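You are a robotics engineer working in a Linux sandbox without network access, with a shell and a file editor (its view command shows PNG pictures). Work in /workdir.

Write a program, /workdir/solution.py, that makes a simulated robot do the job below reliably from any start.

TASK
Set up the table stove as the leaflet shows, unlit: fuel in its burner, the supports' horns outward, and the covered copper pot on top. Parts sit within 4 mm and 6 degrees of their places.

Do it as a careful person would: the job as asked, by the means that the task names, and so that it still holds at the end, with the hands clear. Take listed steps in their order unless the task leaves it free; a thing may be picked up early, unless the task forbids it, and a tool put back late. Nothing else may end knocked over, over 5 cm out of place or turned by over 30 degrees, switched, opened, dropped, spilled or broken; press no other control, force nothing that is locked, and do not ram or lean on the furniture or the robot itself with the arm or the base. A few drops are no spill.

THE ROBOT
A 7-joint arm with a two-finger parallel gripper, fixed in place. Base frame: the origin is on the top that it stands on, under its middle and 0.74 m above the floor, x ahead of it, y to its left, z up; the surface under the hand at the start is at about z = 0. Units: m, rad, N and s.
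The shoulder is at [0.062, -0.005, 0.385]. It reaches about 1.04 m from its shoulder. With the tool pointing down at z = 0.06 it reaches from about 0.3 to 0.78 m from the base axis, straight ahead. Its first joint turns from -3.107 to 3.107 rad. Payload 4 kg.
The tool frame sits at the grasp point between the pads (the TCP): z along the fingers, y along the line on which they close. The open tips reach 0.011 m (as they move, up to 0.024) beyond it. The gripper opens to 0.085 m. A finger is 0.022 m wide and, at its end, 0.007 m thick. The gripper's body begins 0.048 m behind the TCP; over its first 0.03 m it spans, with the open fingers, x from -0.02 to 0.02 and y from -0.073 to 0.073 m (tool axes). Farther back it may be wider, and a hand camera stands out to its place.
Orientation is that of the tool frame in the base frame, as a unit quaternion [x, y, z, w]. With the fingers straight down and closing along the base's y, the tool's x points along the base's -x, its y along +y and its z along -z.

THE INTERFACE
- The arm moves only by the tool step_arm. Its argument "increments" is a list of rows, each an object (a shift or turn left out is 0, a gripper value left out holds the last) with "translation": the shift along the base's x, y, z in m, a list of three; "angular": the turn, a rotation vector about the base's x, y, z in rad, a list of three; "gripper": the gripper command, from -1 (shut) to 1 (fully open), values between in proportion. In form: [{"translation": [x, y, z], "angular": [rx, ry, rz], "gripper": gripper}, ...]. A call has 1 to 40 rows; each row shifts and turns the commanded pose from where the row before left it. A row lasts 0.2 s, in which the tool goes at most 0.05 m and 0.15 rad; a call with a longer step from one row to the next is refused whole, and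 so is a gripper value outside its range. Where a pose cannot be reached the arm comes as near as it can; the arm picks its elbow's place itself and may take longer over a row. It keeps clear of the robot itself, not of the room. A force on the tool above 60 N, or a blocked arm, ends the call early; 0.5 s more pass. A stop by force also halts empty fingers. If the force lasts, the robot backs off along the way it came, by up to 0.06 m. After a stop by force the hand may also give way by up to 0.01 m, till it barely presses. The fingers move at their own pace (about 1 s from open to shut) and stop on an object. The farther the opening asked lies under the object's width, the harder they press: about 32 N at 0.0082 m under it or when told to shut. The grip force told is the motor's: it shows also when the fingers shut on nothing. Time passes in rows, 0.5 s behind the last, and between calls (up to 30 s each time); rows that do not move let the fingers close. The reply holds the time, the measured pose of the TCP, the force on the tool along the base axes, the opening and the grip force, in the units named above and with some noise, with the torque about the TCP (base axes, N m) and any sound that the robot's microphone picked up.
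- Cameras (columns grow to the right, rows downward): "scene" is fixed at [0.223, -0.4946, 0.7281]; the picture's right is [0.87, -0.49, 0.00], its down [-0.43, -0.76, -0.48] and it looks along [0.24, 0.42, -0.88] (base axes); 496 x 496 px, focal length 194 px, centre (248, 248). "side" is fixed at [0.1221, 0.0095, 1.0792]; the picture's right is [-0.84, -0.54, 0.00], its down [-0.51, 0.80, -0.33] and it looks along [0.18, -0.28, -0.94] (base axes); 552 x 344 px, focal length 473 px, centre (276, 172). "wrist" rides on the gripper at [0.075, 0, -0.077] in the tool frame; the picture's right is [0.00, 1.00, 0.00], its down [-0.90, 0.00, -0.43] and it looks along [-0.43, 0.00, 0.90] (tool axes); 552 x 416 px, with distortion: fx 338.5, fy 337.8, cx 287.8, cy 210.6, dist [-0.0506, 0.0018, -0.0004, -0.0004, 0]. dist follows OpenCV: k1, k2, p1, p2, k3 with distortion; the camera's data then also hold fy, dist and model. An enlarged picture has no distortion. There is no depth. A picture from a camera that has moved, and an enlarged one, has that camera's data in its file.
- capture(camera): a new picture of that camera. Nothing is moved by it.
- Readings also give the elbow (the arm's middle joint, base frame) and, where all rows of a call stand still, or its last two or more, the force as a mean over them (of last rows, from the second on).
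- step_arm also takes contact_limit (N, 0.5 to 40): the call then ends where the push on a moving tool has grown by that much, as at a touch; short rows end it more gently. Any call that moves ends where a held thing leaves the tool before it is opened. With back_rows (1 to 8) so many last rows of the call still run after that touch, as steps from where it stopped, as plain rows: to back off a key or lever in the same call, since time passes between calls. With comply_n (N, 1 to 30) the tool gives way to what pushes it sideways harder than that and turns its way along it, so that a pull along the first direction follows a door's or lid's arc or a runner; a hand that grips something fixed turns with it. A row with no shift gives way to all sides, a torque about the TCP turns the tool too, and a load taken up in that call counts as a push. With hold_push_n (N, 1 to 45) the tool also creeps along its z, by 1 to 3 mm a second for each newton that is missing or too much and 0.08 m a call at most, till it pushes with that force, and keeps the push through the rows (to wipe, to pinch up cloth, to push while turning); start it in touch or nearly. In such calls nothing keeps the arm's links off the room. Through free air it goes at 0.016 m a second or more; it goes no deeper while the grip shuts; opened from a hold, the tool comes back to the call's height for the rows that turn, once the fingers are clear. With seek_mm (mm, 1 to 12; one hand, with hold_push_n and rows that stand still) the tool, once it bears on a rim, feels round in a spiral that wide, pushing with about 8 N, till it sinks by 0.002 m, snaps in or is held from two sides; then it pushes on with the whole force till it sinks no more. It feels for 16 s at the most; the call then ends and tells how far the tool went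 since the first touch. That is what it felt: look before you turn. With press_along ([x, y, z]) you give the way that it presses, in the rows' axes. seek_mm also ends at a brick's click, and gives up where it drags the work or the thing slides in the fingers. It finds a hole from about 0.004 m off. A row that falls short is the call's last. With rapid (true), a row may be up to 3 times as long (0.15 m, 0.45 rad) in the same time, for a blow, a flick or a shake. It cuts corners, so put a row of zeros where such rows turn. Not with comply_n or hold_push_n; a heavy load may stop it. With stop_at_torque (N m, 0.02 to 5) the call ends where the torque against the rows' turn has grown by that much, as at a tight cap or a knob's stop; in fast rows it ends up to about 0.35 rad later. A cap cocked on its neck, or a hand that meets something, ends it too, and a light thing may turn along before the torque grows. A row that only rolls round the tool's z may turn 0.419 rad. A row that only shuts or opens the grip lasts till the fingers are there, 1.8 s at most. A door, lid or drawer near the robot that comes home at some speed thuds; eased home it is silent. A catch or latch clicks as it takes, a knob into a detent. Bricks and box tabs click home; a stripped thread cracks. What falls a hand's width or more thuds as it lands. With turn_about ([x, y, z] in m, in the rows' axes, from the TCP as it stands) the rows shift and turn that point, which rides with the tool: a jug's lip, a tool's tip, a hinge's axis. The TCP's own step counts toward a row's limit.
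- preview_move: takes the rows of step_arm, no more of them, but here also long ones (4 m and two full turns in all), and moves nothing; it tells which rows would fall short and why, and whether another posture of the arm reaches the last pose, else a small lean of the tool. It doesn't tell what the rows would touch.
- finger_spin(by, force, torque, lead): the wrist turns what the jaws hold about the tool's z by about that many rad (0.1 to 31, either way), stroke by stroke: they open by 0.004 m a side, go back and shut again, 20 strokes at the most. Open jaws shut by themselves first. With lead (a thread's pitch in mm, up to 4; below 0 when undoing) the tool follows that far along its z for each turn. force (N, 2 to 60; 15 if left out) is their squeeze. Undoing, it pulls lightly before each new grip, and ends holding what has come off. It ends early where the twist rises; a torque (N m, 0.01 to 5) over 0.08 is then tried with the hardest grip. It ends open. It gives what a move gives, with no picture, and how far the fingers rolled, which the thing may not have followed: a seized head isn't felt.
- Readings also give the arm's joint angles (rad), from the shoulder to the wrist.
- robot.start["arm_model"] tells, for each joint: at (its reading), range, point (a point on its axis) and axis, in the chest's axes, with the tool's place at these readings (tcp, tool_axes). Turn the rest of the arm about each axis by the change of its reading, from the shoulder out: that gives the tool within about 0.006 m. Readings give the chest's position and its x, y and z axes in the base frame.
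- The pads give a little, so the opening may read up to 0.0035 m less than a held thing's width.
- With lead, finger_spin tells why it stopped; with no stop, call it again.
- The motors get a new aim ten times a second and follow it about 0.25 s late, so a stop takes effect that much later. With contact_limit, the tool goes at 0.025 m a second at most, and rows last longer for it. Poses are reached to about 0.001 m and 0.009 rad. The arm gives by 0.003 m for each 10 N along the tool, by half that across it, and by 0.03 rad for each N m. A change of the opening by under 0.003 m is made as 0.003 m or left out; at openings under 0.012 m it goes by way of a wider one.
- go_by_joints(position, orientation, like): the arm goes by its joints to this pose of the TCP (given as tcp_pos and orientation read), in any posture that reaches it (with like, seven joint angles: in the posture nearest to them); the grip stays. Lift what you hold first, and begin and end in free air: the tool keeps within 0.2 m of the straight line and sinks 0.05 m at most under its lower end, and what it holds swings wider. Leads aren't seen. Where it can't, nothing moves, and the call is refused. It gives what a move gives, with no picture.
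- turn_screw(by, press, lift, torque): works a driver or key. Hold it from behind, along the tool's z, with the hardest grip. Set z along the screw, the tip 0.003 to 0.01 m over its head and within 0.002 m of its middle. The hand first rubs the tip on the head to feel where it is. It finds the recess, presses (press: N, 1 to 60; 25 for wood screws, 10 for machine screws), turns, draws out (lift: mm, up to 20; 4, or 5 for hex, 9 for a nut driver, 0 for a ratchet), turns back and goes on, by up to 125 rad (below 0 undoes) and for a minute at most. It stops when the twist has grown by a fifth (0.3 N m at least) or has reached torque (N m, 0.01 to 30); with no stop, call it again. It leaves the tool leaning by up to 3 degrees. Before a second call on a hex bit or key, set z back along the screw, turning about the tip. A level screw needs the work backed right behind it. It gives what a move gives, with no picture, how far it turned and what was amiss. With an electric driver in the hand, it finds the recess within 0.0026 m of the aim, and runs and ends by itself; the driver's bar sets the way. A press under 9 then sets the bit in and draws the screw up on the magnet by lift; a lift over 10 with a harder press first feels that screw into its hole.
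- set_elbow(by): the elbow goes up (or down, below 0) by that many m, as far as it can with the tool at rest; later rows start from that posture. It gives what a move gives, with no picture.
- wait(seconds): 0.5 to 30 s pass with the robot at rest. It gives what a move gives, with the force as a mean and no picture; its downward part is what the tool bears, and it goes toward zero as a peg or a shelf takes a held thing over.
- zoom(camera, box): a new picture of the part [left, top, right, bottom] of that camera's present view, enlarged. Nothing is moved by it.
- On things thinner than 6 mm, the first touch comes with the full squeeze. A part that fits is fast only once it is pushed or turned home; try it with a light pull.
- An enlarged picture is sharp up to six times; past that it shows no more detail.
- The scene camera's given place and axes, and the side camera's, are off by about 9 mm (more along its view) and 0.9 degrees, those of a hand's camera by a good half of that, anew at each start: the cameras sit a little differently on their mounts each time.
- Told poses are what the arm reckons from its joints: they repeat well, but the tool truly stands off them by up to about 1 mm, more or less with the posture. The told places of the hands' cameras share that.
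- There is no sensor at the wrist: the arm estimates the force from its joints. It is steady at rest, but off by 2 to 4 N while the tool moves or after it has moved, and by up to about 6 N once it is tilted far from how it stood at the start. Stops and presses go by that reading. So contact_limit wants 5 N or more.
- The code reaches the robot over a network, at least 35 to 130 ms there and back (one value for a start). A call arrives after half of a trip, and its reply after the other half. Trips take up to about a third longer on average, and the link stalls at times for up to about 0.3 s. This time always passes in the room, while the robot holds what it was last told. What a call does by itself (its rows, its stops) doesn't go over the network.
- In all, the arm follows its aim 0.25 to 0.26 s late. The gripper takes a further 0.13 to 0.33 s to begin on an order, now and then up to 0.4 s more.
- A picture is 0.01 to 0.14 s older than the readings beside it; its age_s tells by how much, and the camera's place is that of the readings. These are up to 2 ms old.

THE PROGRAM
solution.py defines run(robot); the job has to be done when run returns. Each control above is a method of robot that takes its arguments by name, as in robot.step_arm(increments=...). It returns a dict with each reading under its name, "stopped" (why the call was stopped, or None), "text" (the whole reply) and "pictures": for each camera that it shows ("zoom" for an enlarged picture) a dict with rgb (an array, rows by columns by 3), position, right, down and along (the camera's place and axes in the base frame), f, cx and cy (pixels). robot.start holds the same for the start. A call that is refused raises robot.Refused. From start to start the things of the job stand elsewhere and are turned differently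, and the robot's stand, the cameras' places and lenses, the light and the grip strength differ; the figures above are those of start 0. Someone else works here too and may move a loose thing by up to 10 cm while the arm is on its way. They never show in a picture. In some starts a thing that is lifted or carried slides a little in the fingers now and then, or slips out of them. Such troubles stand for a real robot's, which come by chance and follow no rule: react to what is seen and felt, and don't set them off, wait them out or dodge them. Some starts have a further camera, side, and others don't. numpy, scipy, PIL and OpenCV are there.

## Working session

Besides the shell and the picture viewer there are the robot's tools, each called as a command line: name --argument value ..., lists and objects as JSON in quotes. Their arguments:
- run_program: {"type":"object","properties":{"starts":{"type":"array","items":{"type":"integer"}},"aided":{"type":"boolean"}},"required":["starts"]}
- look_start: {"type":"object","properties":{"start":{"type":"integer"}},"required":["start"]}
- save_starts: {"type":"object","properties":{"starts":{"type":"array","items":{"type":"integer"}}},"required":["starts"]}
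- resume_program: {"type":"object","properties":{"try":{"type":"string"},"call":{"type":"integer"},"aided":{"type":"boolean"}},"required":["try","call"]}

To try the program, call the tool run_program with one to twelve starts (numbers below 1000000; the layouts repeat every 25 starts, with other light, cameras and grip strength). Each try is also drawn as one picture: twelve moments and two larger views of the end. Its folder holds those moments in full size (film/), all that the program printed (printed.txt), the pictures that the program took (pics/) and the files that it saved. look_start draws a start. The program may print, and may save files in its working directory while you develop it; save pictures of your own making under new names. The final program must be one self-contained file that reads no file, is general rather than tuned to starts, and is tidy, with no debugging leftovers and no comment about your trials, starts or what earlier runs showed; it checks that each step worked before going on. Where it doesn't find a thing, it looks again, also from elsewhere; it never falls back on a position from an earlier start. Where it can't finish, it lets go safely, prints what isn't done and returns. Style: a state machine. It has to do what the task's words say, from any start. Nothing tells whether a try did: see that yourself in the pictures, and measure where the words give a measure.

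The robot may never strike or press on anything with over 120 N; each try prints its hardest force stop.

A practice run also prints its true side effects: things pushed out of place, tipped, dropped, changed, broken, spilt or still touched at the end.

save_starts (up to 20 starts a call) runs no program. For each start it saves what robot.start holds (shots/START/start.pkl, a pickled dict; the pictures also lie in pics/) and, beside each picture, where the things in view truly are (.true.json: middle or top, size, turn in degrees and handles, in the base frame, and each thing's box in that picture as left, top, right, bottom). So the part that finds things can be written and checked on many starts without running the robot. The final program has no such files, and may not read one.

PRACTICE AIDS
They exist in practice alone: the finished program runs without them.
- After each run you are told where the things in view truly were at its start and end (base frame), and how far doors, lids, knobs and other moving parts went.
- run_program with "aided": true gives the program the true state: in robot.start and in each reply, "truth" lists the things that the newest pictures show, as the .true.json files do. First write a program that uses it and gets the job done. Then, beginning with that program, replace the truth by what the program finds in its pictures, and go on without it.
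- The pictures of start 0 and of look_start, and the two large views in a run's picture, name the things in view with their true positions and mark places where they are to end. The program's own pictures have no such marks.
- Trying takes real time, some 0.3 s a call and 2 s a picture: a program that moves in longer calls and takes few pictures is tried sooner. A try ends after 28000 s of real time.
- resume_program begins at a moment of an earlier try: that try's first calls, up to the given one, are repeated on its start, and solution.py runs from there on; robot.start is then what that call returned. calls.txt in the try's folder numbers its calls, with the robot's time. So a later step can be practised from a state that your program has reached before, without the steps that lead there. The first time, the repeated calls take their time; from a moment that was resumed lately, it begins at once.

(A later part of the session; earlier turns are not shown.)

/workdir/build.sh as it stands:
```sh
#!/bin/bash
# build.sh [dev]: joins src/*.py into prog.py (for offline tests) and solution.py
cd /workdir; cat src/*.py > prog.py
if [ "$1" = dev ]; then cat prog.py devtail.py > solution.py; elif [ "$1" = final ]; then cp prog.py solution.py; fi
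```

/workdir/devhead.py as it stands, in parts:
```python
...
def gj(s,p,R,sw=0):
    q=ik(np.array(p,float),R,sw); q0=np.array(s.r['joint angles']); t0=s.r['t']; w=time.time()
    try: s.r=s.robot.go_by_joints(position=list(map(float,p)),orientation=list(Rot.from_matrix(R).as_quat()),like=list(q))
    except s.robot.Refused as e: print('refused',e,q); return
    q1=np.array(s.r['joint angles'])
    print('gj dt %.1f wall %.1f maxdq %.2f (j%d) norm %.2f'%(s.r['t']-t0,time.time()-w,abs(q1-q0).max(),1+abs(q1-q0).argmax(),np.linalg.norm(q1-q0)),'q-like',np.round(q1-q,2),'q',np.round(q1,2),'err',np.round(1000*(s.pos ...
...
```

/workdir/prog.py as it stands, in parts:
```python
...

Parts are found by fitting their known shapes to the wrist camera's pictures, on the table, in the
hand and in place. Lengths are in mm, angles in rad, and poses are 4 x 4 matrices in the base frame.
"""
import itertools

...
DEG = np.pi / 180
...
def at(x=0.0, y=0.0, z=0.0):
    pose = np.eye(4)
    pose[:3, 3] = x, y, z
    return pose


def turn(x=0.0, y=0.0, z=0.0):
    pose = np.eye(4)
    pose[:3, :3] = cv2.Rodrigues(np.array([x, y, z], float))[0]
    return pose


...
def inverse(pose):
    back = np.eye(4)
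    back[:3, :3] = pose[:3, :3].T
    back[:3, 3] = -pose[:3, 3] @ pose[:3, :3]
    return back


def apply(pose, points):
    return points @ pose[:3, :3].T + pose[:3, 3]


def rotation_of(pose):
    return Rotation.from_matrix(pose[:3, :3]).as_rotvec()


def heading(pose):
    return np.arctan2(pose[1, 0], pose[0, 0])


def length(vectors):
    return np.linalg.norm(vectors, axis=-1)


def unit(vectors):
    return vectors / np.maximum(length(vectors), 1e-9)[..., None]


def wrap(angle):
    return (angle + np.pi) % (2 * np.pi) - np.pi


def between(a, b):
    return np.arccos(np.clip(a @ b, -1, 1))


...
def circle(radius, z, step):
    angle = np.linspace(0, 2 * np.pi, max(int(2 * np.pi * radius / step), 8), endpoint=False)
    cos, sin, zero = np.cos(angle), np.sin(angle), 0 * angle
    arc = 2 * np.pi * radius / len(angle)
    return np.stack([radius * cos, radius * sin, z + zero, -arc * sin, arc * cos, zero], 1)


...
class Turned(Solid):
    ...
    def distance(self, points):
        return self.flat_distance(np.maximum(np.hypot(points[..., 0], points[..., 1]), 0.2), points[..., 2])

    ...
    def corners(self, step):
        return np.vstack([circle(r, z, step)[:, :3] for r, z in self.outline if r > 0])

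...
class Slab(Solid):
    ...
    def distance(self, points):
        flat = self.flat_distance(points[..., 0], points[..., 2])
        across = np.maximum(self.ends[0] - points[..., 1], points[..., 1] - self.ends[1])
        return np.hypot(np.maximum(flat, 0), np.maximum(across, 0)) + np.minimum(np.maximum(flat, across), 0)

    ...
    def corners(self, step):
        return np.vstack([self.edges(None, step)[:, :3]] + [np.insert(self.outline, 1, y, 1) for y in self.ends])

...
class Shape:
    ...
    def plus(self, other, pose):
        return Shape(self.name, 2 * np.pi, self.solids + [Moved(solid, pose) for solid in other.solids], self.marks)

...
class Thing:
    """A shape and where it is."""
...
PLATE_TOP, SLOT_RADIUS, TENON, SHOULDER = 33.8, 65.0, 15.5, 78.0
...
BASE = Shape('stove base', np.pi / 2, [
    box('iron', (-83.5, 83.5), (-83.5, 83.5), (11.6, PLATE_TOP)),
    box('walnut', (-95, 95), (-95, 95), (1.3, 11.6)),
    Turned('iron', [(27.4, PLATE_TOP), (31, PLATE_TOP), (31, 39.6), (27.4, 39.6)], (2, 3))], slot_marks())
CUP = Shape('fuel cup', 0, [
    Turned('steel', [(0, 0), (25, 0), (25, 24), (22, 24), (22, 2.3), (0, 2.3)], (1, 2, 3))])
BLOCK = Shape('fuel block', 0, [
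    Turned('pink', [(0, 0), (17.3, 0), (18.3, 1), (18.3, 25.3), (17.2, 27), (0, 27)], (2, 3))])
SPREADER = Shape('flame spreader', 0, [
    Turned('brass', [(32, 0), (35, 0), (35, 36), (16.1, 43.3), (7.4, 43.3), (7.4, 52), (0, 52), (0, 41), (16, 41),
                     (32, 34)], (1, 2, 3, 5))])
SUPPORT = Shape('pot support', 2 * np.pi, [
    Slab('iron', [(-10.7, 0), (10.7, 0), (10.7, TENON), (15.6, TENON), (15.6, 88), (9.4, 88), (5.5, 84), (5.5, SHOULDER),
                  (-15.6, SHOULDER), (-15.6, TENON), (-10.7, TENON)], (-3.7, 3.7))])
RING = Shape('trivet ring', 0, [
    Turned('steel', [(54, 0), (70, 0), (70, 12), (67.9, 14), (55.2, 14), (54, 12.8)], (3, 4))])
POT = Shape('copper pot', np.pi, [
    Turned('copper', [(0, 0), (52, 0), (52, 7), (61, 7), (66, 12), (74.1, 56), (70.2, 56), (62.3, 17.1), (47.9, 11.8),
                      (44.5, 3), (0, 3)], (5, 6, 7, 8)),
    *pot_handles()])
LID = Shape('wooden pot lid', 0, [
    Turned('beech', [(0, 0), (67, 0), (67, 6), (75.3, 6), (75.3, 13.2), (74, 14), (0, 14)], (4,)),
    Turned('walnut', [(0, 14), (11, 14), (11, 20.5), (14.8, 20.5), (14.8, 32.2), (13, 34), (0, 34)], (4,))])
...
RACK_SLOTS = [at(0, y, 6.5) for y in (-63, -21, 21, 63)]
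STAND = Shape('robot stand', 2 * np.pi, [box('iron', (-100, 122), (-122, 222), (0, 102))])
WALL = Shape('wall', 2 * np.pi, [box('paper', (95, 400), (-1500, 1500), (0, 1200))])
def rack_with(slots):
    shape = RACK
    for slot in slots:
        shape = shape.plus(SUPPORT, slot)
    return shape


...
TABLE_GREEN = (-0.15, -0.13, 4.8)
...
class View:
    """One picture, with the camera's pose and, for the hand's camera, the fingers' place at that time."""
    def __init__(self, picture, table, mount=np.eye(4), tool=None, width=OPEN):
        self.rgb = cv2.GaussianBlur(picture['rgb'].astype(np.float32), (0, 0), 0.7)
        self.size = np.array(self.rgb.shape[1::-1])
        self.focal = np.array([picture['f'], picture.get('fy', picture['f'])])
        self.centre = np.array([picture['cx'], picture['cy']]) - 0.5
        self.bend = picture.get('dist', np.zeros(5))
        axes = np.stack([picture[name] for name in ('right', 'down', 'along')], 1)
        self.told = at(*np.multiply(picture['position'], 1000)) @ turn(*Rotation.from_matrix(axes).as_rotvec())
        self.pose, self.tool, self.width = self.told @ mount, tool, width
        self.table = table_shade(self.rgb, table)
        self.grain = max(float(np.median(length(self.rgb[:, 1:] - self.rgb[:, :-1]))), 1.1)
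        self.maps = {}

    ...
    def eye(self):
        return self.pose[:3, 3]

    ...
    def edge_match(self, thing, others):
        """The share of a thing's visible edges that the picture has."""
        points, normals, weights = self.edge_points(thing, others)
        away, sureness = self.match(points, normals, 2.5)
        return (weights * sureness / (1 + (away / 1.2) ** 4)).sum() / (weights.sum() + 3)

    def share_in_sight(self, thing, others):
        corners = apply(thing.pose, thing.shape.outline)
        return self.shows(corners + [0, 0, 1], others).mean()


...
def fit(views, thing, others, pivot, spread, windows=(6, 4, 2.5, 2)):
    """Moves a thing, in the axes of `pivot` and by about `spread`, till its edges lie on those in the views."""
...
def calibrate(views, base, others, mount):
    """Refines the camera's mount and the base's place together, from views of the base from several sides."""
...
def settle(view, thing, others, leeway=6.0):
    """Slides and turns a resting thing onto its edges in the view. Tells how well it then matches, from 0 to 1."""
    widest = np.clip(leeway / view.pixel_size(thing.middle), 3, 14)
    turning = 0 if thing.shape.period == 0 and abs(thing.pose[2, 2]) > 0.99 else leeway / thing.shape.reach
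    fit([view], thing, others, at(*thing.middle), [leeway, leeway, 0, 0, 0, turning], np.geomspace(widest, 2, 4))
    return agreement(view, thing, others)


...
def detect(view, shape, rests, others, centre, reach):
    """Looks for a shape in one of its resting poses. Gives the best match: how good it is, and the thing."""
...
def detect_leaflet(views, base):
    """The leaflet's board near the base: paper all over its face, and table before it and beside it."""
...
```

```bash
cd /workdir; cat > src/c_hand.py <<'E'


# ---------------------------------------------------------------- the arm and its hand

OPEN = 85.0
SHOULDER_POINT, UPPER_ARM, FOREARM, WRIST_TO_TOOL = np.array([60.0, 0, 385]), 420.8, 314.3, 309.5
JOINT_LOW = np.array([-2.6, 0.03, -1.5, 0.3, -2.0, 0.2, -2.9])
JOINT_HIGH = np.array([1.6, 2.1, 1.5, 2.5, 2.0, 2.0, 2.9])
HAND_BOXES = np.array([[(-38, -38, -98), (38, 38, -70)], [(-55, -25, -115), (-30, 25, -70)],
                       [(40, -23, -115), (104, 23, -70)], [(30, -48, -165), (86, 48, -118)]])


def tip_reach(width):
    """How far the finger tips stand beyond the tool's point at this opening."""
    return -32.6 + np.sqrt(57.1 ** 2 - (width / 2 - 5.6) ** 2)


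def finger_boxes(width):
    """The finger on the +y side as boxes (low corner, high corner) in the tool frame."""
    pad, tip = width / 2, tip_reach(width)
    return np.array([[(-11, pad, tip - 37.5), (11, pad + 7, tip)],
                     [(-8, pad + 7, tip - 40), (8, pad + 13, tip - 6)],
                     [(-19.5, pad, tip - 60), (19.5, pad + 33, tip - 43)],
                     [(-19.5, 0, -98), (19.5, 63 + 10 * width / OPEN, -48)]])


def finger_distance(points, width):
    mirrored = np.stack([points[..., 0], np.abs(points[..., 1]), points[..., 2]], -1)
    return np.min([np.maximum(low - mirrored, mirrored - high).max(-1) for low, high in finger_boxes(width)], 0)


def box_points(low, high, step):
    axes = [np.linspace(a, b, int((b - a) / step) + 2) for a, b in zip(low, high)]
    points = np.array(list(itertools.product(*axes)))
    return points[((points == low) | (points == high)).any(1)]


@functools.lru_cache(maxsize=None)
def hand_points(width):
    """Points on the hand's and the wrist's surface in the tool frame, at an opening in whole mm."""
    finger = np.vstack([box_points(low, high, step) for (low, high), step in zip(finger_boxes(width), (6, 9, 14, 20))])
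    body = [box_points(low, high, 22) for low, high in HAND_BOXES]
    wrist = [circle(48, -z, 25)[:, :3] for z in range(95, 360, 33)]
    return np.vstack([finger, finger * [1, -1, 1], *body, *wrist])


def facing(yaw, tilt=0.0):
    """The tool pointing down with its camera toward `yaw`; a tilt swings the fingers toward the camera's side."""
    return turn(z=yaw) @ turn(y=-tilt) @ turn(x=np.pi)


def azimuth(point):
    return np.arctan2(point[1] - SHOULDER_POINT[1], point[0] - SHOULDER_POINT[0])


def around_arm(radius, angle):
    return np.array([SHOULDER_POINT[0] + radius * np.cos(angle), SHOULDER_POINT[1] + radius * np.sin(angle), 0])


def tool_pose(joints):
    elbow = at(*SHOULDER_POINT) @ turn(z=joints[0]) @ turn(y=joints[1]) @ turn(z=-joints[2]) @ at(z=UPPER_ARM)
    wrist = elbow @ turn(y=joints[3]) @ at(z=FOREARM) @ turn(z=-joints[4]) @ turn(y=joints[5])
    return wrist @ turn(z=np.pi - joints[6]) @ at(z=WRIST_TO_TOOL)


def postures(pose):
    """Joint angles that give the tool this pose, those with the elbow highest first."""
    span = pose[:3, 3] - WRIST_TO_TOOL * pose[:3, 2] - SHOULDER_POINT
    far, line = length(span), unit(span)
    bend = np.arccos(np.clip((far ** 2 - UPPER_ARM ** 2 - FOREARM ** 2) / (2 * UPPER_ARM * FOREARM), -1, 1))
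    if not JOINT_LOW[3] <= bend <= JOINT_HIGH[3]:
        return
    rise = np.arccos((far ** 2 + UPPER_ARM ** 2 - FOREARM ** 2) / (2 * far * UPPER_ARM))
    up = unit(np.array([0, 0, 1]) - line * line[2])
    side = np.cross(line, up)
    for swivel in (0, 0.2, -0.2, 0.45, -0.45):
        upper = line * np.cos(rise) + np.sin(rise) * (up * np.cos(swivel) + side * np.sin(swivel))
        first, second = np.arctan2(upper[1], upper[0]), np.arccos(upper[2])
        axes = turn(z=first) @ turn(y=second)
        fore = (span - UPPER_ARM * upper) @ axes[:3, :3]
        third = -np.arctan2(fore[1], fore[0])
        rest = (axes @ turn(z=-third) @ turn(y=bend)).T @ pose
        fifth, sixth = -np.arctan2(rest[1, 2], rest[0, 2]), np.arccos(np.clip(rest[2, 2], -1, 1))
        seventh = wrap(np.pi - heading((turn(z=-fifth) @ turn(y=sixth)).T @ rest))
        joints = np.array([first, second, third, bend, fifth, sixth, seventh])
        if (JOINT_LOW <= joints).all() and (joints <= JOINT_HIGH).all():
            yield joints


def posture(pose):
    return next(postures(pose), None)


class Trouble(Exception):
    """Something didn't go as planned."""


class Arm:
    """The robot's controls in mm and poses, with its latest readings."""

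    def __init__(self, robot):
        self.robot = robot
        self.note(robot.start)

    def note(self, reply):
        self.pose = at(*np.multiply(reply['tcp_pos'], 1000)) @ turn(*Rotation.from_quat(reply['orientation']).as_rotvec())
        self.joints = np.array(reply['joint angles'])
        self.width = 1000 * reply['width']
        self.stopped = reply.get('stopped')

    def swing(self, goal):
        """Goes to a pose by the joints."""
        for joints in postures(goal):
            try:
                self.note(self.robot.go_by_joints(position=(goal[:3, 3] / 1000).tolist(), like=joints.tolist(),
                                                  orientation=Rotation.from_matrix(goal[:3, :3]).as_quat().tolist()))
            except self.robot.Refused:
                continue
            if self.stopped:
                raise Trouble(self.stopped)
            return
        raise Trouble('the arm finds no way there')

    def slide(self, goal, pace=15.0, **feeling):
        """Goes straight to a pose, by at most `pace` in a row."""
        shift, swing = goal[:3, 3] - self.pose[:3, 3], rotation_of(goal @ inverse(self.pose))
        count = min(int(max(length(shift) / pace, length(swing) / 0.06)) + 1, 40)
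        row = {'translation': (shift / count / 1000).tolist(), 'angular': (swing / count).tolist()}
        self.note(self.robot.step_arm(increments=[row] * count, **feeling))

    def grip(self, width):
        self.note(self.robot.step_arm(increments=[{'gripper': float(np.clip(2 * width / OPEN - 1, -1, 1))}]))

    def picture(self, camera):
        return self.robot.capture(camera=camera)['pictures'][camera]
E
sed -i 's/^import itertools/import dataclasses\nimport functools\nimport itertools/' src/a_geometry.py
cat > src/e_plan.py <<'E'


# ---------------------------------------------------------------- the leaflet's steps

@dataclasses.dataclass(frozen=True)
class Step:
    """How one part is held and where it goes. Heights of the grip count from the part's underside."""
    shape: Shape
    seat: float            # the part's height over the table when it is in place
    entry: float           # how far above that it begins to go in
    play: float            # how far off the middle it may be held as it goes in
    width: float           # between the pads, holding it
    opening: float         # between the pads, before and after
    pinch: float           # the height of the middle of the grip
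    tips: float            # the least height of the finger tips
    wall: float = 0.0      # the radius of the wall that it is held by, if it is
    flare: float = 0.0     # how far that wall leans out
    tilts: tuple = (0, 12, 22, 32, 42)
    drop: float = 0.0      # how far over its seat it may be let go, where the fingers can't follow it in


STEPS = [
    Step(CUP, seat=34, entry=7, play=0.6, width=50, opening=70, pinch=18, tips=10),
    Step(BLOCK, seat=36.3, entry=22, play=0.8, width=37, opening=56, pinch=23, tips=17, drop=12),
    Step(SPREADER, seat=34, entry=30, play=0.6, width=70, opening=OPEN, pinch=26, tips=14),
    *[Step(SUPPORT, seat=18.5, entry=15.5, play=0.3, width=32, opening=48, pinch=68, tips=58)] * 4,
    Step(RING, seat=96.5, entry=10, play=0.6, width=16, opening=38, pinch=8, tips=2, wall=62, tilts=(0, 10, 20)),
    Step(POT, seat=103.5, entry=7, play=0.8, width=5, opening=30, pinch=44, tips=30, wall=70, flare=10.5 * DEG,
         tilts=(0, 12, 22, 32)),
    Step(LID, seat=153.5, entry=6, play=0.8, width=30, opening=56, pinch=26.5, tips=16),
]
APPROACH = 70.0


def grasps(step):
    """Tool poses, in the part's frame, that hold it."""
    for tilt in sorted({side * tilt * DEG for tilt in step.tilts for side in (1, -1)}):
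        depth = max((step.pinch - step.tips - 11 * abs(np.sin(tilt))) / np.cos(tilt), 4)
        behind = at(z=depth - tip_reach(step.width))
        if step.wall:
            for yaw, side in itertools.product(np.arange(0, 360, 15) * DEG, (1, -1)):
                yield turn(z=yaw) @ at(step.wall, 0, step.pinch) @ turn(y=step.flare) @ facing(side * np.pi / 2, tilt) @ behind
        else:
            for yaw in (90, 270) if step.shape is SUPPORT else range(0, 360, 15):
                yield at(z=step.pinch) @ facing(yaw * DEG, tilt) @ behind


def clearance(points, things):
    """How near the points come to the things and to the table, up to 40 mm; the last axis but one is searched."""
    gaps = np.minimum(points[..., 2], 40.0)
    for thing in things:
        near = length(points - thing.middle) < thing.shape.reach + 40
        if near.any():
            gaps[near] = np.minimum(gaps[near], thing.distance(points[near]))
    return gaps.min(-1)


def along_way(points, start, end):
    """The tool's points at poses between two that lie close together."""
    count = int(length(end[:3, 3] - start[:3, 3]) / 8) + 2
    return np.linspace(apply(start, points), apply(end, points), count)


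def awkwardness(pose, joints, before):
    """What a pose costs: the way to it, a leaning hand, and joints near their ends."""
    spare = np.minimum(joints - JOINT_LOW, JOINT_HIGH - joints)[[1, 3, 5, 6]]
    return (0.4 * np.abs(joints - before).max() + 6 * between(pose[:3, 2], [0, 0, -1]) ** 2 + 2 * abs(joints[2])
            + 4 * np.maximum(0.25 - spare, 0).sum())


def cheapest(options, rate):
    """The option with the least sum of its own cost, given beside it, and of a further one that is slow to reckon."""
    best, least = None, np.inf
    for cost, option in sorted(options, key=lambda entry: entry[0]):
        if cost < least:
            cost += rate(option)
            if cost < least:
                best, least = option, cost
    return best, least


def tightness(gap, least):
    return np.inf if gap < least else 12 / (gap + 2)


def plan_route(arm, goal, points, things, floor):
    """Poses that lead the tool's points to the goal, clear of the things and, between the ends, above the floor."""

    def is_clear(start, end, wanted):
        count = int(np.abs(end - start).max() / 0.035) + 2
        gaps = clearance(np.array([apply(tool_pose(joints), points) for joints in np.linspace(start, end, count)]), things)
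        return gaps.min() > min(wanted, gaps[0], gaps[-1]) - 2

    def raised(pose, height):
        lift = height - apply(pose, points)[:, 2].min()
        if lift < 4:
            return pose
        inward = unit(around_arm(450, azimuth(pose[:3, 3])) - pose[:3, 3] * [1, 1, 0])
        for pull in (0, 25, 50, 100):
            higher = at(*(inward * pull + [0, 0, lift])) @ pose
            if posture(higher) is not None and clearance(apply(higher, points), things) > 5:
                return higher
        return None

    def crossing(start, end, first, last):
        change = np.abs(last - first)
        count = int(max(change[0] / 1.0, change[3] / 0.6)) + 1
        poses = [tool_pose(first + (last - first) * k / count) for k in range(1, count)]
        for pose, height in zip(poses, np.linspace(start[2, 3], end[2, 3], count + 1)[1:]):
            pose[2, 3] = max(pose[2, 3], height)
        return [pose for pose in poses if posture(pose) is not None] + [end]

    if posture(goal) is None:
        return None
    if length(goal[:2, 3] - arm.pose[:2, 3]) < 50 and is_clear(arm.joints, posture(goal), 15):
        return [goal]
    for height in floor + np.array([0, 25, 50, 90, 140, 200]):
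        start, end = raised(arm.pose, height), raised(goal, height)
        if start is None or end is None:
            continue
        legs = [] if start is arm.pose else [(start, 5)]
        legs += [(pose, 22) for pose in crossing(start, end, posture(start) if legs else arm.joints, posture(end))]
        legs += [] if end is goal else [(goal, 5)]
        joints = [arm.joints] + [posture(pose) for pose, _ in legs]
        if all(is_clear(a, b, wanted) for a, b, (_, wanted) in zip(joints, joints[1:], legs)):
            return [pose for pose, _ in legs]
    return None
E
cat > src/f_job.py <<'E'


# ---------------------------------------------------------------- the job

GOOD, FAIR = 0.55, 0.35
UPRIGHT = [np.eye(4)]


class Job:
    """The state machine. Each state is a method that returns the next one."""

    def __init__(self, robot):
        self.arm = Arm(robot)
        self.mount, self.table = np.eye(4), TABLE_GREEN
        self.camera = inverse(self.arm.pose) @ View(robot.start['pictures']['wrist'], self.table).told
        self.fixed_cameras = [name for name in robot.start['pictures'] if name != 'wrist']
        self.views = []
        self.fixtures = [Thing(STAND, np.eye(4))]
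        self.stove = self.rack = None
        self.loose = {}
        self.full_slots, self.empty_slots = list(RACK_SLOTS), [0, 1, 2, 3]
        self.steps = list(STEPS)
        self.part = self.hold = self.goal = None
        self.setbacks = 0

    def run(self):
        state = self.survey
        while state:
            try:
                state = state()
            except (Trouble, self.arm.robot.Refused) as trouble:
                print(f'{state.__name__}: {trouble}')
                self.setbacks += 1
                state = self.recover if self.setbacks <= 8 else None

    # ------------------------------------------------------------ what is known of the room

    @property
    def step(self):
        return self.steps[0]

    def things(self, *but):
        known = [*self.fixtures, self.stove, self.rack, *self.loose.values()]
        return [thing for thing in known if thing is not None and thing not in but]

    def others(self, thing):
        """All that may hide a thing, the part in the hand included."""
        held = [self.part] if self.hold is not None and thing is not self.part else []
        return self.things(thing) + held

    def tool_points(self):
        points = hand_points(round(self.arm.width))
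        if self.hold is None:
            return points
        return np.vstack([points, apply(self.hold, self.step.shape.corners[::3])])

    # ------------------------------------------------------------ moving and looking

    def travel(self, goal):
        floor = 110 if self.hold is None else 72
        route = plan_route(self.arm, goal, self.tool_points(), self.things(), floor)
        if route is None:
            raise Trouble('no clear way')
        for pose in route:
            self.arm.swing(pose)

    def slide(self, goal, **feeling):
        self.arm.slide(goal, **feeling)
        if self.arm.stopped:
            raise Trouble(self.arm.stopped)

    def look(self):
        view = View(self.arm.picture('wrist'), self.table, self.mount, self.arm.pose, self.arm.width)
        if not self.views:
            self.table = view.table
        self.views = self.views[-11:] + [view]
        if self.hold is not None:
            self.part.pose = self.arm.pose @ self.hold
        return view

    def look_at(self, target, distance, spin=None, tilt=25):
        """A picture of a point; `spin` asks for the camera's side, in degrees from straight outward."""
        options = []
        for own_spin, own_tilt in itertools.product(range(-150, 151, 30), (0, 12, 25, 38, 50)):
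            turned = facing(azimuth(target) + own_spin * DEG, own_tilt * DEG)
            camera = turned @ self.camera
            pose = at(*(target - distance * (camera[:3, 2] - 0.08 * camera[:3, 1]) - camera[:3, 3])) @ turned
            joints = posture(pose)
            if joints is not None:
                cost = 0.5 * np.abs(joints - self.arm.joints).max() if spin is None else abs(own_spin - spin) / 30
                options.append((cost + abs(own_tilt - tilt) / 12 + 2 * abs(joints[2]), pose))
        pose, _ = cheapest(options, lambda pose: tightness(clearance(apply(pose, self.tool_points()), self.things()), 30))
        if pose is None:
            raise Trouble('no place to look from')
        self.travel(pose)
        return self.look()

    def best_detection(self, views, shape, rests, centre, reach, but=None):
        found = [detect(view, shape, rests, self.things(but), centre, reach) for view in views]
        quality, thing = max(found, key=lambda entry: entry[0])
        return thing if quality > GOOD else None

    def confirm(self, view, thing):
        """Whether a resting thing is seen at or near its place, which is then corrected."""
        trial = Thing(thing.shape, thing.pose)
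        if settle(view, trial, self.others(thing), 6) < GOOD:
            trial = self.best_detection([view], thing.shape, [thing.pose], thing.middle, 140, thing)
        if trial:
            thing.pose = trial.pose
        return trial is not None

    def review(self, view):
        """Follows those things in the view that have been moved."""
        for thing in [self.rack, *self.loose.values()]:
            if thing and view.share_in_sight(thing, self.others(thing)) > 0.6:
                self.confirm(view, thing)

    # ------------------------------------------------------------ states

    def survey(self):
        """Finds the base, and looks over the table to both sides of it."""
        side = 90 * np.sign(self.arm.joints[6])
        views = [self.look_at(around_arm(450, azimuth(self.arm.pose[:3, 3])), 600, side)]
        centre = around_arm(400, azimuth(self.arm.pose[:3, 3]))
        for name in self.fixed_cameras:
            views.append(View(self.arm.picture(name), TABLE_GREEN))
        quality, base = max((detect(view, BASE, UPRIGHT, self.things(), centre, 600) for view in views), key=lambda e: e[0])
        if quality < FAIR:
            raise Trouble('the stove base is not to be seen')
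        self.stove = base
        angles = azimuth(base.middle) + np.array([-0.6, 0, 0.6])
        for angle in angles if angles[1] > azimuth(centre) else angles[::-1]:
            self.look_at(around_arm(450, angle), 600, side)
        return self.measure

    def measure(self):
        """Learns from the base how the camera truly sits on the hand, then finds the leaflet and the parts."""
        side = np.sign(self.arm.joints[6])
        base, close = self.stove, []
        for spin, tilt in ((90, 25), (30, 0), (-30, 25), (-120, 0)):
            view = self.look_at(base.middle, 270, side * spin, tilt)
            _, seen = detect(view, BASE, UPRIGHT, [], base.middle, 130)
            if seen is None:
                raise Trouble('the stove base is not where it was')
            seen.pose = seen.pose @ turn(z=np.round((heading(base.pose) - heading(seen.pose)) / (np.pi / 2)) * np.pi / 2)
            trials = [fit([view], Thing(BASE, at(*(lift * unit(view.eye - seen.middle))) @ seen.pose), [], at(*seen.middle),
                          [8, 8, 8, 0.01, 0.01, 0.04], (12, 8, 5, 3, 2)) for lift in (-16, 0, 16)]
            best = max(trials, key=lambda trial: view.edge_match(trial, []))
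            if not close:
                base.pose = seen.pose
            view.pose = base.pose @ inverse(best.pose) @ view.pose
            close.append(view)
        self.mount = calibrate(close, base, [], self.mount)
        for view in self.views:
            view.pose = view.told @ self.mount
        if min(view.edge_match(base, []) for view in close) < GOOD:
            self.mount = np.eye(4)
            raise Trouble('the views of the base disagree')
        leaflet = detect_leaflet(self.views, base)
        if leaflet is None:
            raise Trouble('the leaflet is not to be seen')
        self.fixtures += [leaflet, Thing(WALL, leaflet.pose)]
        base.pose = base.pose @ turn(z=np.round((heading(leaflet.pose) - heading(base.pose)) / (np.pi / 2)) * np.pi / 2)
        for shape in (POT, LID, RING, SPREADER, CUP, BLOCK):
            self.loose[shape] = self.best_detection(self.views, shape, UPRIGHT, base.middle, 620)
        self.rack = self.best_detection(self.views, rack_with(self.full_slots), UPRIGHT, base.middle, 450)
        return self.choose

    def choose(self):
        if not self.steps:
            return self.finish
        return self.pick if self.source() else self.find

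    def source(self):
        """The thing that the step's part is, or stands in."""
        if self.step.shape is SUPPORT and SUPPORT not in self.loose:
            return self.rack
        return self.loose.get(self.step.shape)

    def find(self):
        raise Trouble(f'the {self.step.shape.name} is not to be seen')

    def pick(self):
        step, source = self.step, self.source()
        slot = None
        if source is self.rack:
            slot = min(self.full_slots, key=lambda slot: length((source.pose @ slot)[:2, 3]))
        self.arm.grip(step.opening)
        for _ in range(4):
            part = Thing(step.shape, source.pose if slot is None else source.pose @ slot)
            grasp = self.plan_grasp(part)
            planned = part.pose @ grasp
            self.travel(planned @ at(z=-APPROACH))
            view = self.look()
            if not self.confirm(view, source):
                raise Trouble(f'the {step.shape.name} is not where it was')
            self.review(view)
            part.pose = source.pose if slot is None else source.pose @ slot
            if slot is not None:
                rest = Thing(rack_with([other for other in self.full_slots if other is not slot]), source.pose)
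                fit([view], part, [rest], part.pose, [1, 1, 0, 0.015, 0.005, 0.015], (4, 3, 2))
            pose = part.pose @ grasp
            way = along_way(hand_points(round(step.opening)), pose @ at(z=-APPROACH), pose)
            if length(pose[:3, 3] - planned[:3, 3]) < 12 and length(rotation_of(pose @ inverse(planned))) < 0.15 \
                    and clearance(way, self.things()).min() > 0.5:
                break
        else:
            raise Trouble('no steady sight of it')
        self.slide(pose @ at(z=-APPROACH + 15))
        self.slide(pose, pace=5, contact_limit=10)
        self.arm.grip(0)
        if abs(self.arm.width - step.width) > 3.5:
            raise Trouble(f'the fingers missed the {step.shape.name}')
        if slot is None:
            del self.loose[step.shape]
        else:
            self.full_slots = [other for other in self.full_slots if other is not slot]
            self.rack.shape = rest.shape
        self.part, self.hold = part, inverse(self.arm.pose) @ part.pose
        self.slide(at(z=35) @ self.arm.pose, pace=10)
        self.measure_hold(self.look())
        return self.place

    def plan_grasp(self, part):
        step, things = self.step, self.things()
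        options = []
        for grasp in grasps(step):
            pose = part.pose @ grasp
            joints = posture(pose)
            if joints is not None and all(posture(p) is not None for p in (pose @ at(z=-APPROACH), at(z=60) @ pose)):
                options.append((awkwardness(pose, joints, self.arm.joints), (grasp, joints)))

        def rate(option):
            pose = part.pose @ option[0]
            way = along_way(hand_points(round(step.opening)), pose @ at(z=-APPROACH), pose)
            if clearance(way, things).min() < 1.5:
                return np.inf
            cost = tightness(clearance(way + [0, 0, 0], self.things(self.source())).min(), 1.5)
            return cost + self.plan_place(inverse(option[0]), option[1], self.things(self.source()))[1]

        best, _ = cheapest(options, rate)
        if best is None:
            raise Trouble(f'no way to take the {step.shape.name}')
        return best[0]

    def seats(self):
        """The part's poses on the stove that will do."""
        lift = at(z=self.step.seat)
        if self.step.shape is SUPPORT:
            return [turn(z=k * np.pi / 2) @ at(SLOT_RADIUS) @ lift for k in self.empty_slots]
        return [turn(z=yaw * DEG) @ lift for yaw in ((90, 270) if self.step.shape is POT else range(0, 360, 15))]

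    def plan_place(self, hold, joints_before, things):
        step, options = self.step, []
        for seat in self.seats():
            pose = self.stove.pose @ seat @ inverse(hold)
            joints = posture(pose)
            if joints is not None and all(posture(p) is not None for p in (pose @ at(z=-APPROACH), at(z=step.entry + 30) @ pose)):
                options.append((awkwardness(pose, joints, joints_before), seat))

        def rate(seat):
            pose = at(z=step.drop) @ self.stove.pose @ seat @ inverse(hold)
            ways = [along_way(hand_points(round(step.width)), at(z=step.entry + 30) @ pose, pose),
                    along_way(hand_points(round(step.opening)), pose @ at(z=-APPROACH), pose)]
            return tightness(clearance(np.vstack(ways), things).min(), 1.0)

        return cheapest(options, rate)

    def measure_hold(self, view):
        """Fits the part in the hand; it may have slid or swung in the fingers."""
        part, others = self.part, self.others(self.part)
        grip = self.arm.pose @ at(z=tip_reach(self.arm.width) - 10)
        fit([view], part, others, grip, [1.5, 0.7, 1.5, 0.02, 0.04, 0.02], (8, 5, 3, 2))
        self.hold = inverse(self.arm.pose) @ part.pose

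    def see_stove(self, view):
        seen = fit([view], Thing(self.stove.shape, self.stove.pose), self.others(self.stove), self.stove.pose @ at(z=PLATE_TOP),
                   [2, 2, 1, 0.004, 0.004, 0.01], (6, 4, 2.5, 2))
        return seen.pose

    def place(self):
        step = self.step
        seat, _ = self.plan_place(self.hold, self.arm.joints, self.things())
        if seat is None:
            raise Trouble(f'no way to set the {step.shape.name} down')
        self.travel(at(z=step.entry + 28) @ self.stove.pose @ seat @ inverse(self.hold))
        target = self.stove.pose @ seat
        for height in (None, step.entry + 10):
            if height:
                self.line_up(at(z=height) @ target, 2 * step.play)
            view = self.look()
            self.measure_hold(view)
            target = self.see_stove(view) @ seat
        self.line_up(at(z=step.entry + 4) @ target, step.play)
        depth = -3.0
        if step.drop:
            tool = target @ inverse(self.hold)
            depth = next((z for z in np.arange(0, step.drop)
                          if clearance(apply(at(z=z) @ tool, hand_points(round(step.width))), self.things()) > 1.5), step.drop)
        self.arm.slide(at(z=depth - (self.arm.pose @ self.hold - target)[2, 3]) @ self.arm.pose, pace=3, contact_limit=7)
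        short = (self.arm.pose @ self.hold - target)[2, 3] - max(depth, 0)
        if short > 2.5:
            raise Trouble(f'the {step.shape.name} stops {short:.0f} mm short')
        self.arm.grip(step.opening)
        self.hold, self.goal = None, seat
        self.slide(self.arm.pose @ at(z=-APPROACH))
        return self.check

    def line_up(self, target, tolerance):
        """Brings the held part to a pose, correcting till its foot is within the tolerance sideways."""
        for _ in range(4):
            self.slide(target @ inverse(self.hold), pace=8)
            if length((self.arm.pose @ self.hold - target)[:2, 3]) < tolerance:
                return

    def check(self):
        step = self.step
        view = self.look()
        self.part.pose = self.stove.pose @ self.goal
        self.stove.shape = self.stove.shape.plus(step.shape, self.goal)
        if step.shape is SUPPORT:
            self.empty_slots.remove(round(heading(self.goal) / (np.pi / 2)) % 4)
        print(f'{step.shape.name}: in place')
        self.steps.pop(0)
        self.setbacks = 0
        return self.choose

    def recover(self):
        return None

    def finish(self):
        self.slide(at(z=60) @ self.arm.pose)
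        print('The stove is set up.')


def run(robot):
    Job(robot).run()
E
cat > devtail.py <<'E'


# ---- dev logging
import pickle, time, traceback
class Tap:
    def __init__(s, robot): s._r=robot; s.start=robot.start; s.Refused=robot.Refused; s.log=[('start',{},robot.start)]
    def __getattr__(s,name):
        f=getattr(s._r,name)
        def call(**kw):
            try: r=f(**kw)
            except s.Refused as e:
                s.log.append((name,kw,str(e))); print('#%d REFUSED'%(len(s.log)-1),name,str(e)[:80],np.round(kw.get('like',0),2)); raise
            s.log.append((name,kw,r))
            if r.get('stopped'): print('#%d'%(len(s.log)-1),name,'stopped:',r['stopped'][:150],r['width'])
            return r
        return call
def run(robot):
    np.set_printoptions(precision=2,suppress=True,linewidth=200)
    t=Tap(robot); w=time.time()
    try:
        exec(open('/workdir/hooks.py').read(),globals()) if False else None
        hooks(t)
        Job(t).run()
    except Exception: traceback.print_exc(file=__import__('sys').stdout)
    finally:
        pickle.dump(t.log,open('log.pkl','wb')); print('calls',len(t.log),'t',[e[2]['t'] for e in t.log if isinstance(e[2],dict) and 't' in e[2]][-1],'wall %.0f'%(time.time()-w))
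def hooks(t):
    def wrapm(name,after):
        f=getattr(Job,name)
        def g(self,*a,**k):
            before=dict(self.__dict__); r=f(self,*a,**k); after(self,before,r,*a); return r
        g.__name__=name; setattr(Job,name,g)
    def six(T): return np.r_[T[:3,3],rotation_of(T)/DEG].round(1).tolist()
    def mh(s,b,r,view):
        P=at(z=15); d=inverse(P)@s.hold@inverse(b['hold'])@P
        print('#%d hold'%(len(t.log)-1),six(d),'q %.2f w %.1f'%(view.edge_match(s.part,s.others(s.part)),s.arm.width))
    wrapm('measure_hold',mh)
    wrapm('see_stove',lambda s,b,r,view:print('   stove',six(inverse(s.stove.pose)@r),'q %.2f'%view.edge_match(Thing(s.stove.shape,r),s.others(s.stove))))
    wrapm('line_up',lambda s,b,r,T,tol:print('#%d lined'%(len(t.log)-1),six(inverse(T)@s.arm.pose@s.hold)))
    wrapm('measure',lambda s,b,r:print('mount',six(s.mount),'missing',[k.name for k,v in s.loose.items() if v is None],s.rack is None))
E
./build.sh dev; cat > replay.py <<'E'
"replay.py RUN_DIR: runs prog.py on the logged replies until the calls differ"
import pickle,sys,numpy as np
class Diverged(BaseException): pass
class Fake:
    class Refused(Exception): pass
    def __init__(s,log,strict=True): s.log=log; s.start=log[0][2]; s.i=0; s.strict=strict
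    def __getattr__(s,name):
        def call(**kw):
            s.i+=1
            if s.i>=len(s.log): raise Diverged('end')
            n,k,r=s.log[s.i]
            if n!=name: raise Diverged(f'{s.i} {n} {name}')
            if s.strict and name=='go_by_joints' and np.abs(np.subtract(k['position'],kw['position'])).max()>0.01: raise Diverged(f'{s.i} pos')
            if isinstance(r,str): raise s.Refused(r)
            return r
        return call
E
python3 -c "import solution"
```

```text
(no output)
```

run_program --starts '[2]' --aided true

```text
start 2: the program ran to its end; ended at 219 s after 119 calls; force stops 0; side effects: stove support is still touched; picture: runs/011_start2/film.png
truly, at the start (base frame, m): stove base middle [0.494, -0.082, 0.021], turned -35.0 degrees; fuel cup middle [0.389, -0.247, 0.012], turned -166.0 degrees; fuel block middle [0.254, -0.243, 0.014], turned -93.0 degrees; flame spreader middle [0.446, 0.184, 0.026], turned -9.0 degrees; pot support middle [0.535, -0.304, 0.05], turned 59.0 degrees; pot support middle [0.571, -0.326, 0.05], turned 59.0 degrees; pot support middle [0.607, -0.348, 0.05], turned 59.0 degrees; pot support middle [0.643, -0.37, 0.05], turned 59.0 degrees; trivet ring middle [0.296, 0.027, 0.007], turned -39.0 degrees; copper pot middle [0.717, -0.244, 0.028], turned -38.0 degrees; wooden pot lid middle [0.221, 0.237, 0.017], turned 21.0 degrees; support holder middle [0.589, -0.338, 0.011], turned -31.0 degrees
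truly, at the end (base frame, m): stove base middle [0.494, -0.082, 0.021], turned -35.0 degrees; fuel cup middle [0.494, -0.083, 0.046], turned -171.0 degrees; fuel block middle [0.494, -0.082, 0.057], turned -128.0 degrees; flame spreader middle [0.494, -0.083, 0.06], turned -29.0 degrees; pot support middle [0.532, -0.029, 0.062], turned 55.0 degrees; pot support middle [0.548, -0.119, 0.066], turned -35.0 degrees; pot support middle [0.607, -0.348, 0.05], turned 59.0 degrees; pot support middle [0.643, -0.37, 0.05], turned 59.0 degrees; trivet ring middle [0.296, 0.027, 0.007], turned -39.0 degrees; copper pot middle [0.717, -0.244, 0.028], turned -38.0 degrees; wooden pot lid middle [0.221, 0.237, 0.017], turned 21.0 degrees; support holder middle [0.589, -0.338, 0.011], turned -31.0 degrees; leaflet middle [0.76, 0.046, 0.133], turned -46.0 degrees
87
#33 lined [-0.7, -0.1, -0.1, 0.1, 0.1, -0.3]
#34 hold [0.3, 0.2, 0.1, 0.1, -0.2, 0.0] q 0.85 w 49.6
   stove [0.2, 0.2, 0.3, -0.1, 0.0, 0.0] q 0.90
#35 lined [0.4, -0.5, 0.1, -0.2, 0.1, 0.2]
#36 step_arm stopped: stopped in row 5: the force on the tool changed by as much as was asked; the commanded pose now lies on the row's line, as far along as the tool got 0.0491
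fuel cup: in place
#48 hold [0.6, -0.3, -0.0, 0.4, -0.5, 0.1] q 0.81 w 36.8
#51 hold [0.9, -0.8, -1.4, -0.2, 0.1, -0.1] q 0.82 w 36.8
   stove [0.0, 0.2, 0.2, -0.1, 0.0, 0.0] q 0.91
#52 lined [-0.3, -0.2, 0.0, -0.1, 0.1, 0.2]
#53 hold [-0.4, -0.1, -0.4, -0.3, 0.3, -0.1] q 0.84 w 36.8
   stove [-0.1, 0.0, 0.4, -0.1, 0.0, -0.0] q 0.90
#55 lined [0.0, 0.7, -0.2, 0.3, -0.5, 0.2]
fuel block: in place
#68 hold [-0.2, 0.7, -0.2, -0.4, 0.1, -0.1] q 0.76 w 69.2
#71 hold [-0.1, -0.4, 0.1, 0.2, -0.0, 0.0] q 0.76 w 69.2
   stove [0.0, 0.0, 0.2, -0.0, 0.1, 0.0] q 0.92
#72 lined [-0.6, 0.4, -0.4, -0.1, -0.1, 0.0]
#73 hold [-0.2, 0.2, -0.4, -0.2, -0.1, -0.0] q 0.74 w 69.2
   stove [0.0, 0.0, 0.5, -0.0, 0.1, 0.0] q 0.94
#77 lined [-0.8, -0.3, -0.5, 0.4, -0.2, 0.0]
#78 step_arm stopped: stopped in row 13: the force on the tool changed by as much as was asked; the commanded pose now lies on the row's line, as far along as the tool got 0.0692
flame spreader: in place
#89 hold [0.3, -0.8, 0.2, 0.1, -0.0, 0.4] q 0.58 w 32.1
#93 hold [-1.2, 0.1, 0.3, 0.4, -0.4, 0.3] q 0.63 w 32.1
   stove [-0.4, 0.0, -0.3, 0.2, 0.0, 0.0] q 0.88
#94 lined [0.5, 0.0, 0.4, -0.1, -0.2, 0.1]
#95 hold [-0.0, -0.0, 0.8, 0.1, 0.2, 0.1] q 0.62 w 32.1
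   stove [-0.3, -0.1, -0.5, 0.2, 0.1, 0.0] q 0.84
#99 lined [-0.2, -0.3, 0.2, -0.2, 0.2, 0.0]
#100 step_arm stopped: stopped in row 8: the force on the tool changed by as much as was asked; the commanded pose now lies on the row's line, as far along as the tool got 0.0321
pot support: in place
#111 hold [-0.4, 0.0, -0.3, 0.1, 0.2, 0.3] q 0.53 w 32.1
#115 hold [-0.1, 0.8, 0.9, 0.2, 0.2, 0.3] q 0.49 w 32.1
   stove [-0.3, 0.4, -0.3, 0.3, -0.1, -0.1] q 0.87
#116 lined [0.1, -0.4, 0.7, 0.3, -0.0, -0.4]
#117 hold [0.4, -0.3, -0.3, 0.7, -0.8, 0.0] q 0.61 w 32.1
   stove [-0.2, -0.0, -0.1, 0.3, -0.2, 0.0] q 0.85
#118 lined [-0.2, 0.1, -0.3, -0.2, 0.1, -0.2]
#119 step_arm stopped: stopped in row 7: the force on the tool changed by as much as was asked; the commanded pose now lies on the row's line, as far along as the tool got 0.0321
place: the pot support stops 5 mm short
calls 120 t 219.3 wall 252
```

View /workdir/runs/011_start2/film.png

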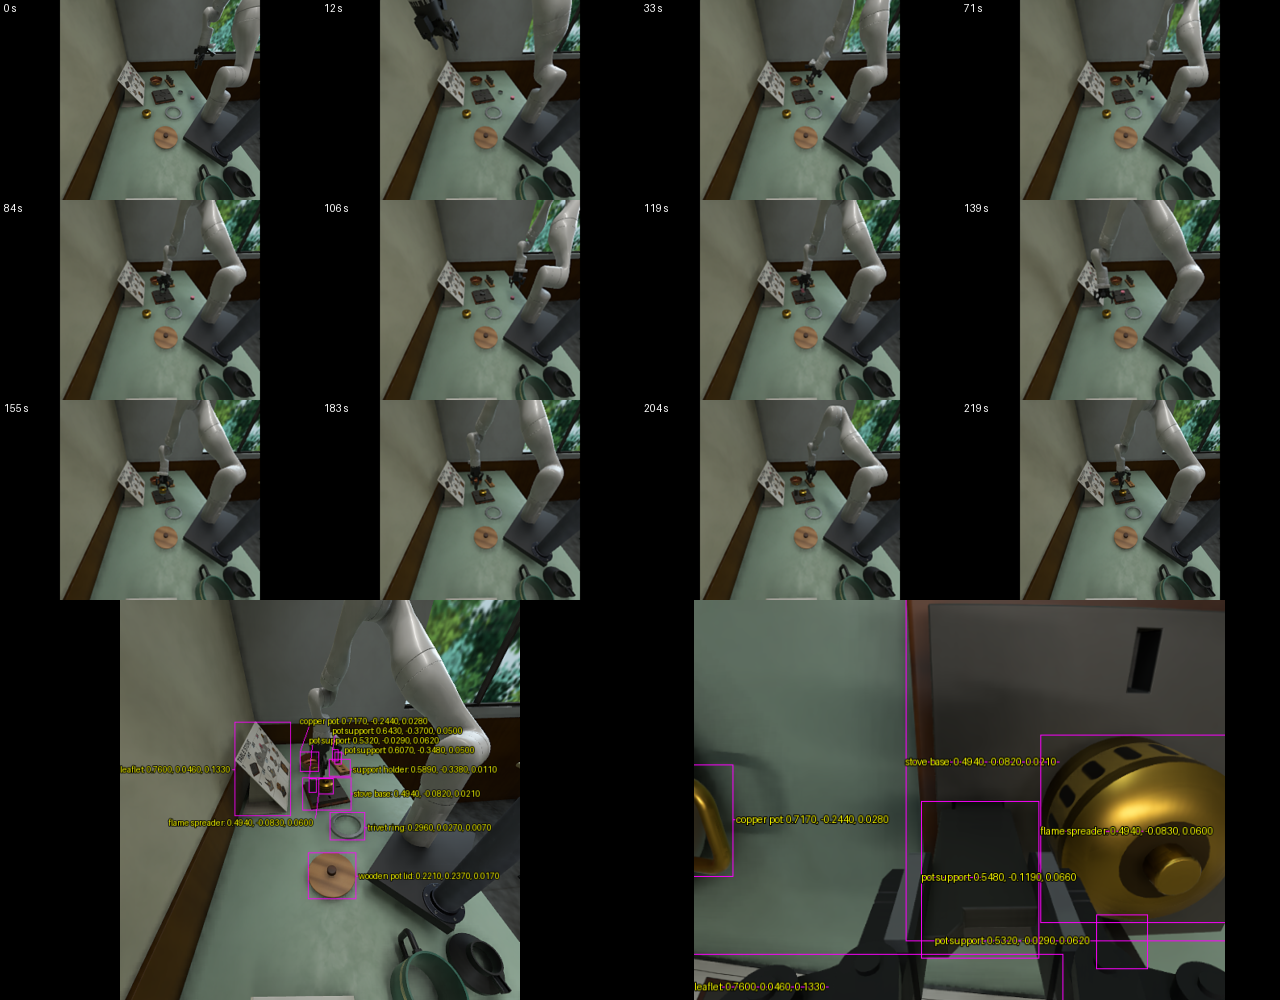

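```bash
cd /workdir; cat > lg.py <<'E'
import pickle,sys,numpy as np
L=pickle.load(open(sys.argv[1]+'/log.pkl','rb'))
for i in eval('np.r_['+sys.argv[2]+']'):
    n,k,r=L[i]
    if 'increments' in k: rows=k['increments']; k=dict(k); k['increments']=(len(rows),(1000*np.sum([x.get('translation',[0,0,0]) for x in rows],0)).round(1).tolist(),rows[0].get('gripper'))
    if n=='go_by_joints': k=''
    print(i,n,k,r if isinstance(r,str) else {a:r[a] for a in('t','tcp_pos','force','torque','width','gripper_force') if a in r}, '' if isinstance(r,str) else (r.get('stopped') or '')[:40], '' if isinstance(r,str) or len(sys.argv)<4 else r.get('text'))
E
python3 lg.py runs/011_start2 34:39,55:59,95:102,117:120; cat runs/011_start2/printed.txt | head -8
```

```text
34 capture {'camera': 'wrist'} {}  
35 step_arm {'increments': (1, [0.5, 0.1, -6.0], None)} {'t': 86.2, 'tcp_pos': [0.4938, -0.0848, 0.0777], 'force': [2.1, -1.5, 0.8], 'torque': [0.08, 0.19, 0.04], 'width': 0.0496, 'gripper_force': 26.3}  
36 step_arm {'increments': (5, [0.0, 0.0, -14.1], None), 'contact_limit': 7} {'t': 88.1, 'tcp_pos': [0.4936, -0.0846, 0.0666], 'force': [1.0, -1.7, 2.8], 'torque': [0.36, 0.16, 0.33], 'width': 0.0491, 'gripper_force': 26.5} stopped in row 5: the force on the tool  
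37 step_arm {'increments': (1, [0, 0, 0], 0.6470588235294117)} {'t': 89.5, 'tcp_pos': [0.4936, -0.0846, 0.0665], 'force': [1.2, -1.7, 2.3], 'torque': [0.35, 0.14, 0.37], 'width': 0.0704, 'gripper_force': 0.1}  
38 step_arm {'increments': (5, [-1.4, -15.0, 68.4], None)} {'t': 91.2, 'tcp_pos': [0.4925, -0.1009, 0.1354], 'force': [-0.2, -1.8, 2.7], 'torque': [0.27, 0.0, 0.08], 'width': 0.0704, 'gripper_force': 0.1}  
55 step_arm {'increments': (1, [-0.4, 0.9, -0.5], None)} {'t': 121.0, 'tcp_pos': [0.4937, -0.0862, 0.1024], 'force': [-0.3, 0.0, 2.8], 'torque': [0.14, -0.32, 0.21], 'width': 0.0368, 'gripper_force': 26.8}  
56 step_arm {'increments': (6, [0.0, 0.0, -17.8], None), 'contact_limit': 7} {'t': 122.8, 'tcp_pos': [0.4933, -0.0863, 0.0849], 'force': [-0.9, 0.3, 4.5], 'torque': [0.06, -0.14, 0.07], 'width': 0.0368, 'gripper_force': 26.7}  
57 step_arm {'increments': (1, [0, 0, 0], 0.3176470588235294)} {'t': 124.2, 'tcp_pos': [0.4931, -0.0863, 0.0839], 'force': [-0.1, 0.7, 1.8], 'torque': [-0.13, -0.05, 0.14], 'width': 0.0564, 'gripper_force': 0.0}  
58 step_arm {'increments': (5, [-2.0, -14.5, 68.5], None)} {'t': 125.9, 'tcp_pos': [0.4914, -0.101, 0.153], 'force': [0.3, -0.6, 1.4], 'torque': [-0.01, -0.11, 0.07], 'width': 0.0564, 'gripper_force': 0.0}  
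95 capture {'camera': 'wrist'} {}  
96 step_arm {'increments': (1, [0.3, -0.3, -5.8], None)} {'t': 186.5, 'tcp_pos': [0.5323, -0.0293, 0.1202], 'force': [0.9, -0.8, 0.7], 'torque': [0.18, -0.07, 0.28], 'width': 0.0321, 'gripper_force': 27.0}  
97 step_arm {'increments': (1, [-0.6, 0.4, -0.3], None)} {'t': 187.2, 'tcp_pos': [0.5316, -0.0287, 0.1198], 'force': [0.3, -1.8, 1.3], 'torque': [0.25, 0.02, 0.12], 'width': 0.0321, 'gripper_force': 27.1}  
98 step_arm {'increments': (1, [0.1, -0.2, 0.1], None)} {'t': 188.0, 'tcp_pos': [0.5317, -0.0287, 0.12], 'force': [0.2, -1.9, 1.4], 'torque': [0.27, 0.0, 0.12], 'width': 0.0321, 'gripper_force': 26.9}  
99 step_arm {'increments': (1, [-0.0, -0.2, -0.1], None)} {'t': 188.8, 'tcp_pos': [0.5317, -0.0288, 0.1201], 'force': [0.1, -2.5, 0.7], 'torque': [0.48, -0.17, 0.14], 'width': 0.0321, 'gripper_force': 26.7}  
100 step_arm {'increments': (8, [0.0, 0.0, -22.7], None), 'contact_limit': 7} {'t': 191.5, 'tcp_pos': [0.5321, -0.0285, 0.0997], 'force': [-0.1, -1.1, 1.9], 'torque': [0.41, -0.23, 0.09], 'width': 0.0321, 'gripper_force': 26.8} stopped in row 8: the force on the tool  
101 step_arm {'increments': (1, [0, 0, 0], 0.12941176470588234)} {'t': 192.9, 'tcp_pos': [0.5315, -0.0291, 0.0996], 'force': [-0.2, -1.0, 1.2], 'torque': [0.24, -0.22, 0.06], 'width': 0.0484, 'gripper_force': 0.1}  
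117 capture {'camera': 'wrist'} {}  
118 step_arm {'increments': (1, [1.2, 1.3, -6.9], None)} {'t': 217.2, 'tcp_pos': [0.5476, -0.1197, 0.1194], 'force': [-1.8, -0.5, 1.1], 'torque': [0.38, -0.48, 0.09], 'width': 0.0321, 'gripper_force': 27.3}  
119 step_arm {'increments': (8, [0.0, 0.0, -22.2], None), 'contact_limit': 7} {'t': 219.3, 'tcp_pos': [0.5488, -0.1198, 0.1047], 'force': [2.8, -0.2, 0.3], 'torque': [0.17, -0.09, 0.11], 'width': 0.0321, 'gripper_force': 26.4} stopped in row 7: the force on the tool  
mount [-3.2, 0.7, 17.4, 0.3, 0.1, 0.4] missing [] False
#29 hold [0.2, -1.4, 0.5, 0.3, -0.7, 0.0] q 0.80 w 49.6
#32 hold [-0.0, 0.4, -0.7, -0.4, 0.3, -0.1] q 0.80 w 49.6
   stove [-0.2, 0.1, 0.4, -0.1, 0.0, -0.0] q 0.87
#33 lined [-0.7, -0.1, -0.1, 0.1, 0.1, -0.3]
#34 hold [0.3, 0.2, 0.1, 0.1, -0.2, 0.0] q 0.85 w 49.6
   stove [0.2, 0.2, 0.3, -0.1, 0.0, 0.0] q 0.90
#35 lined [0.4, -0.5, 0.1, -0.2, 0.1, 0.2]
```

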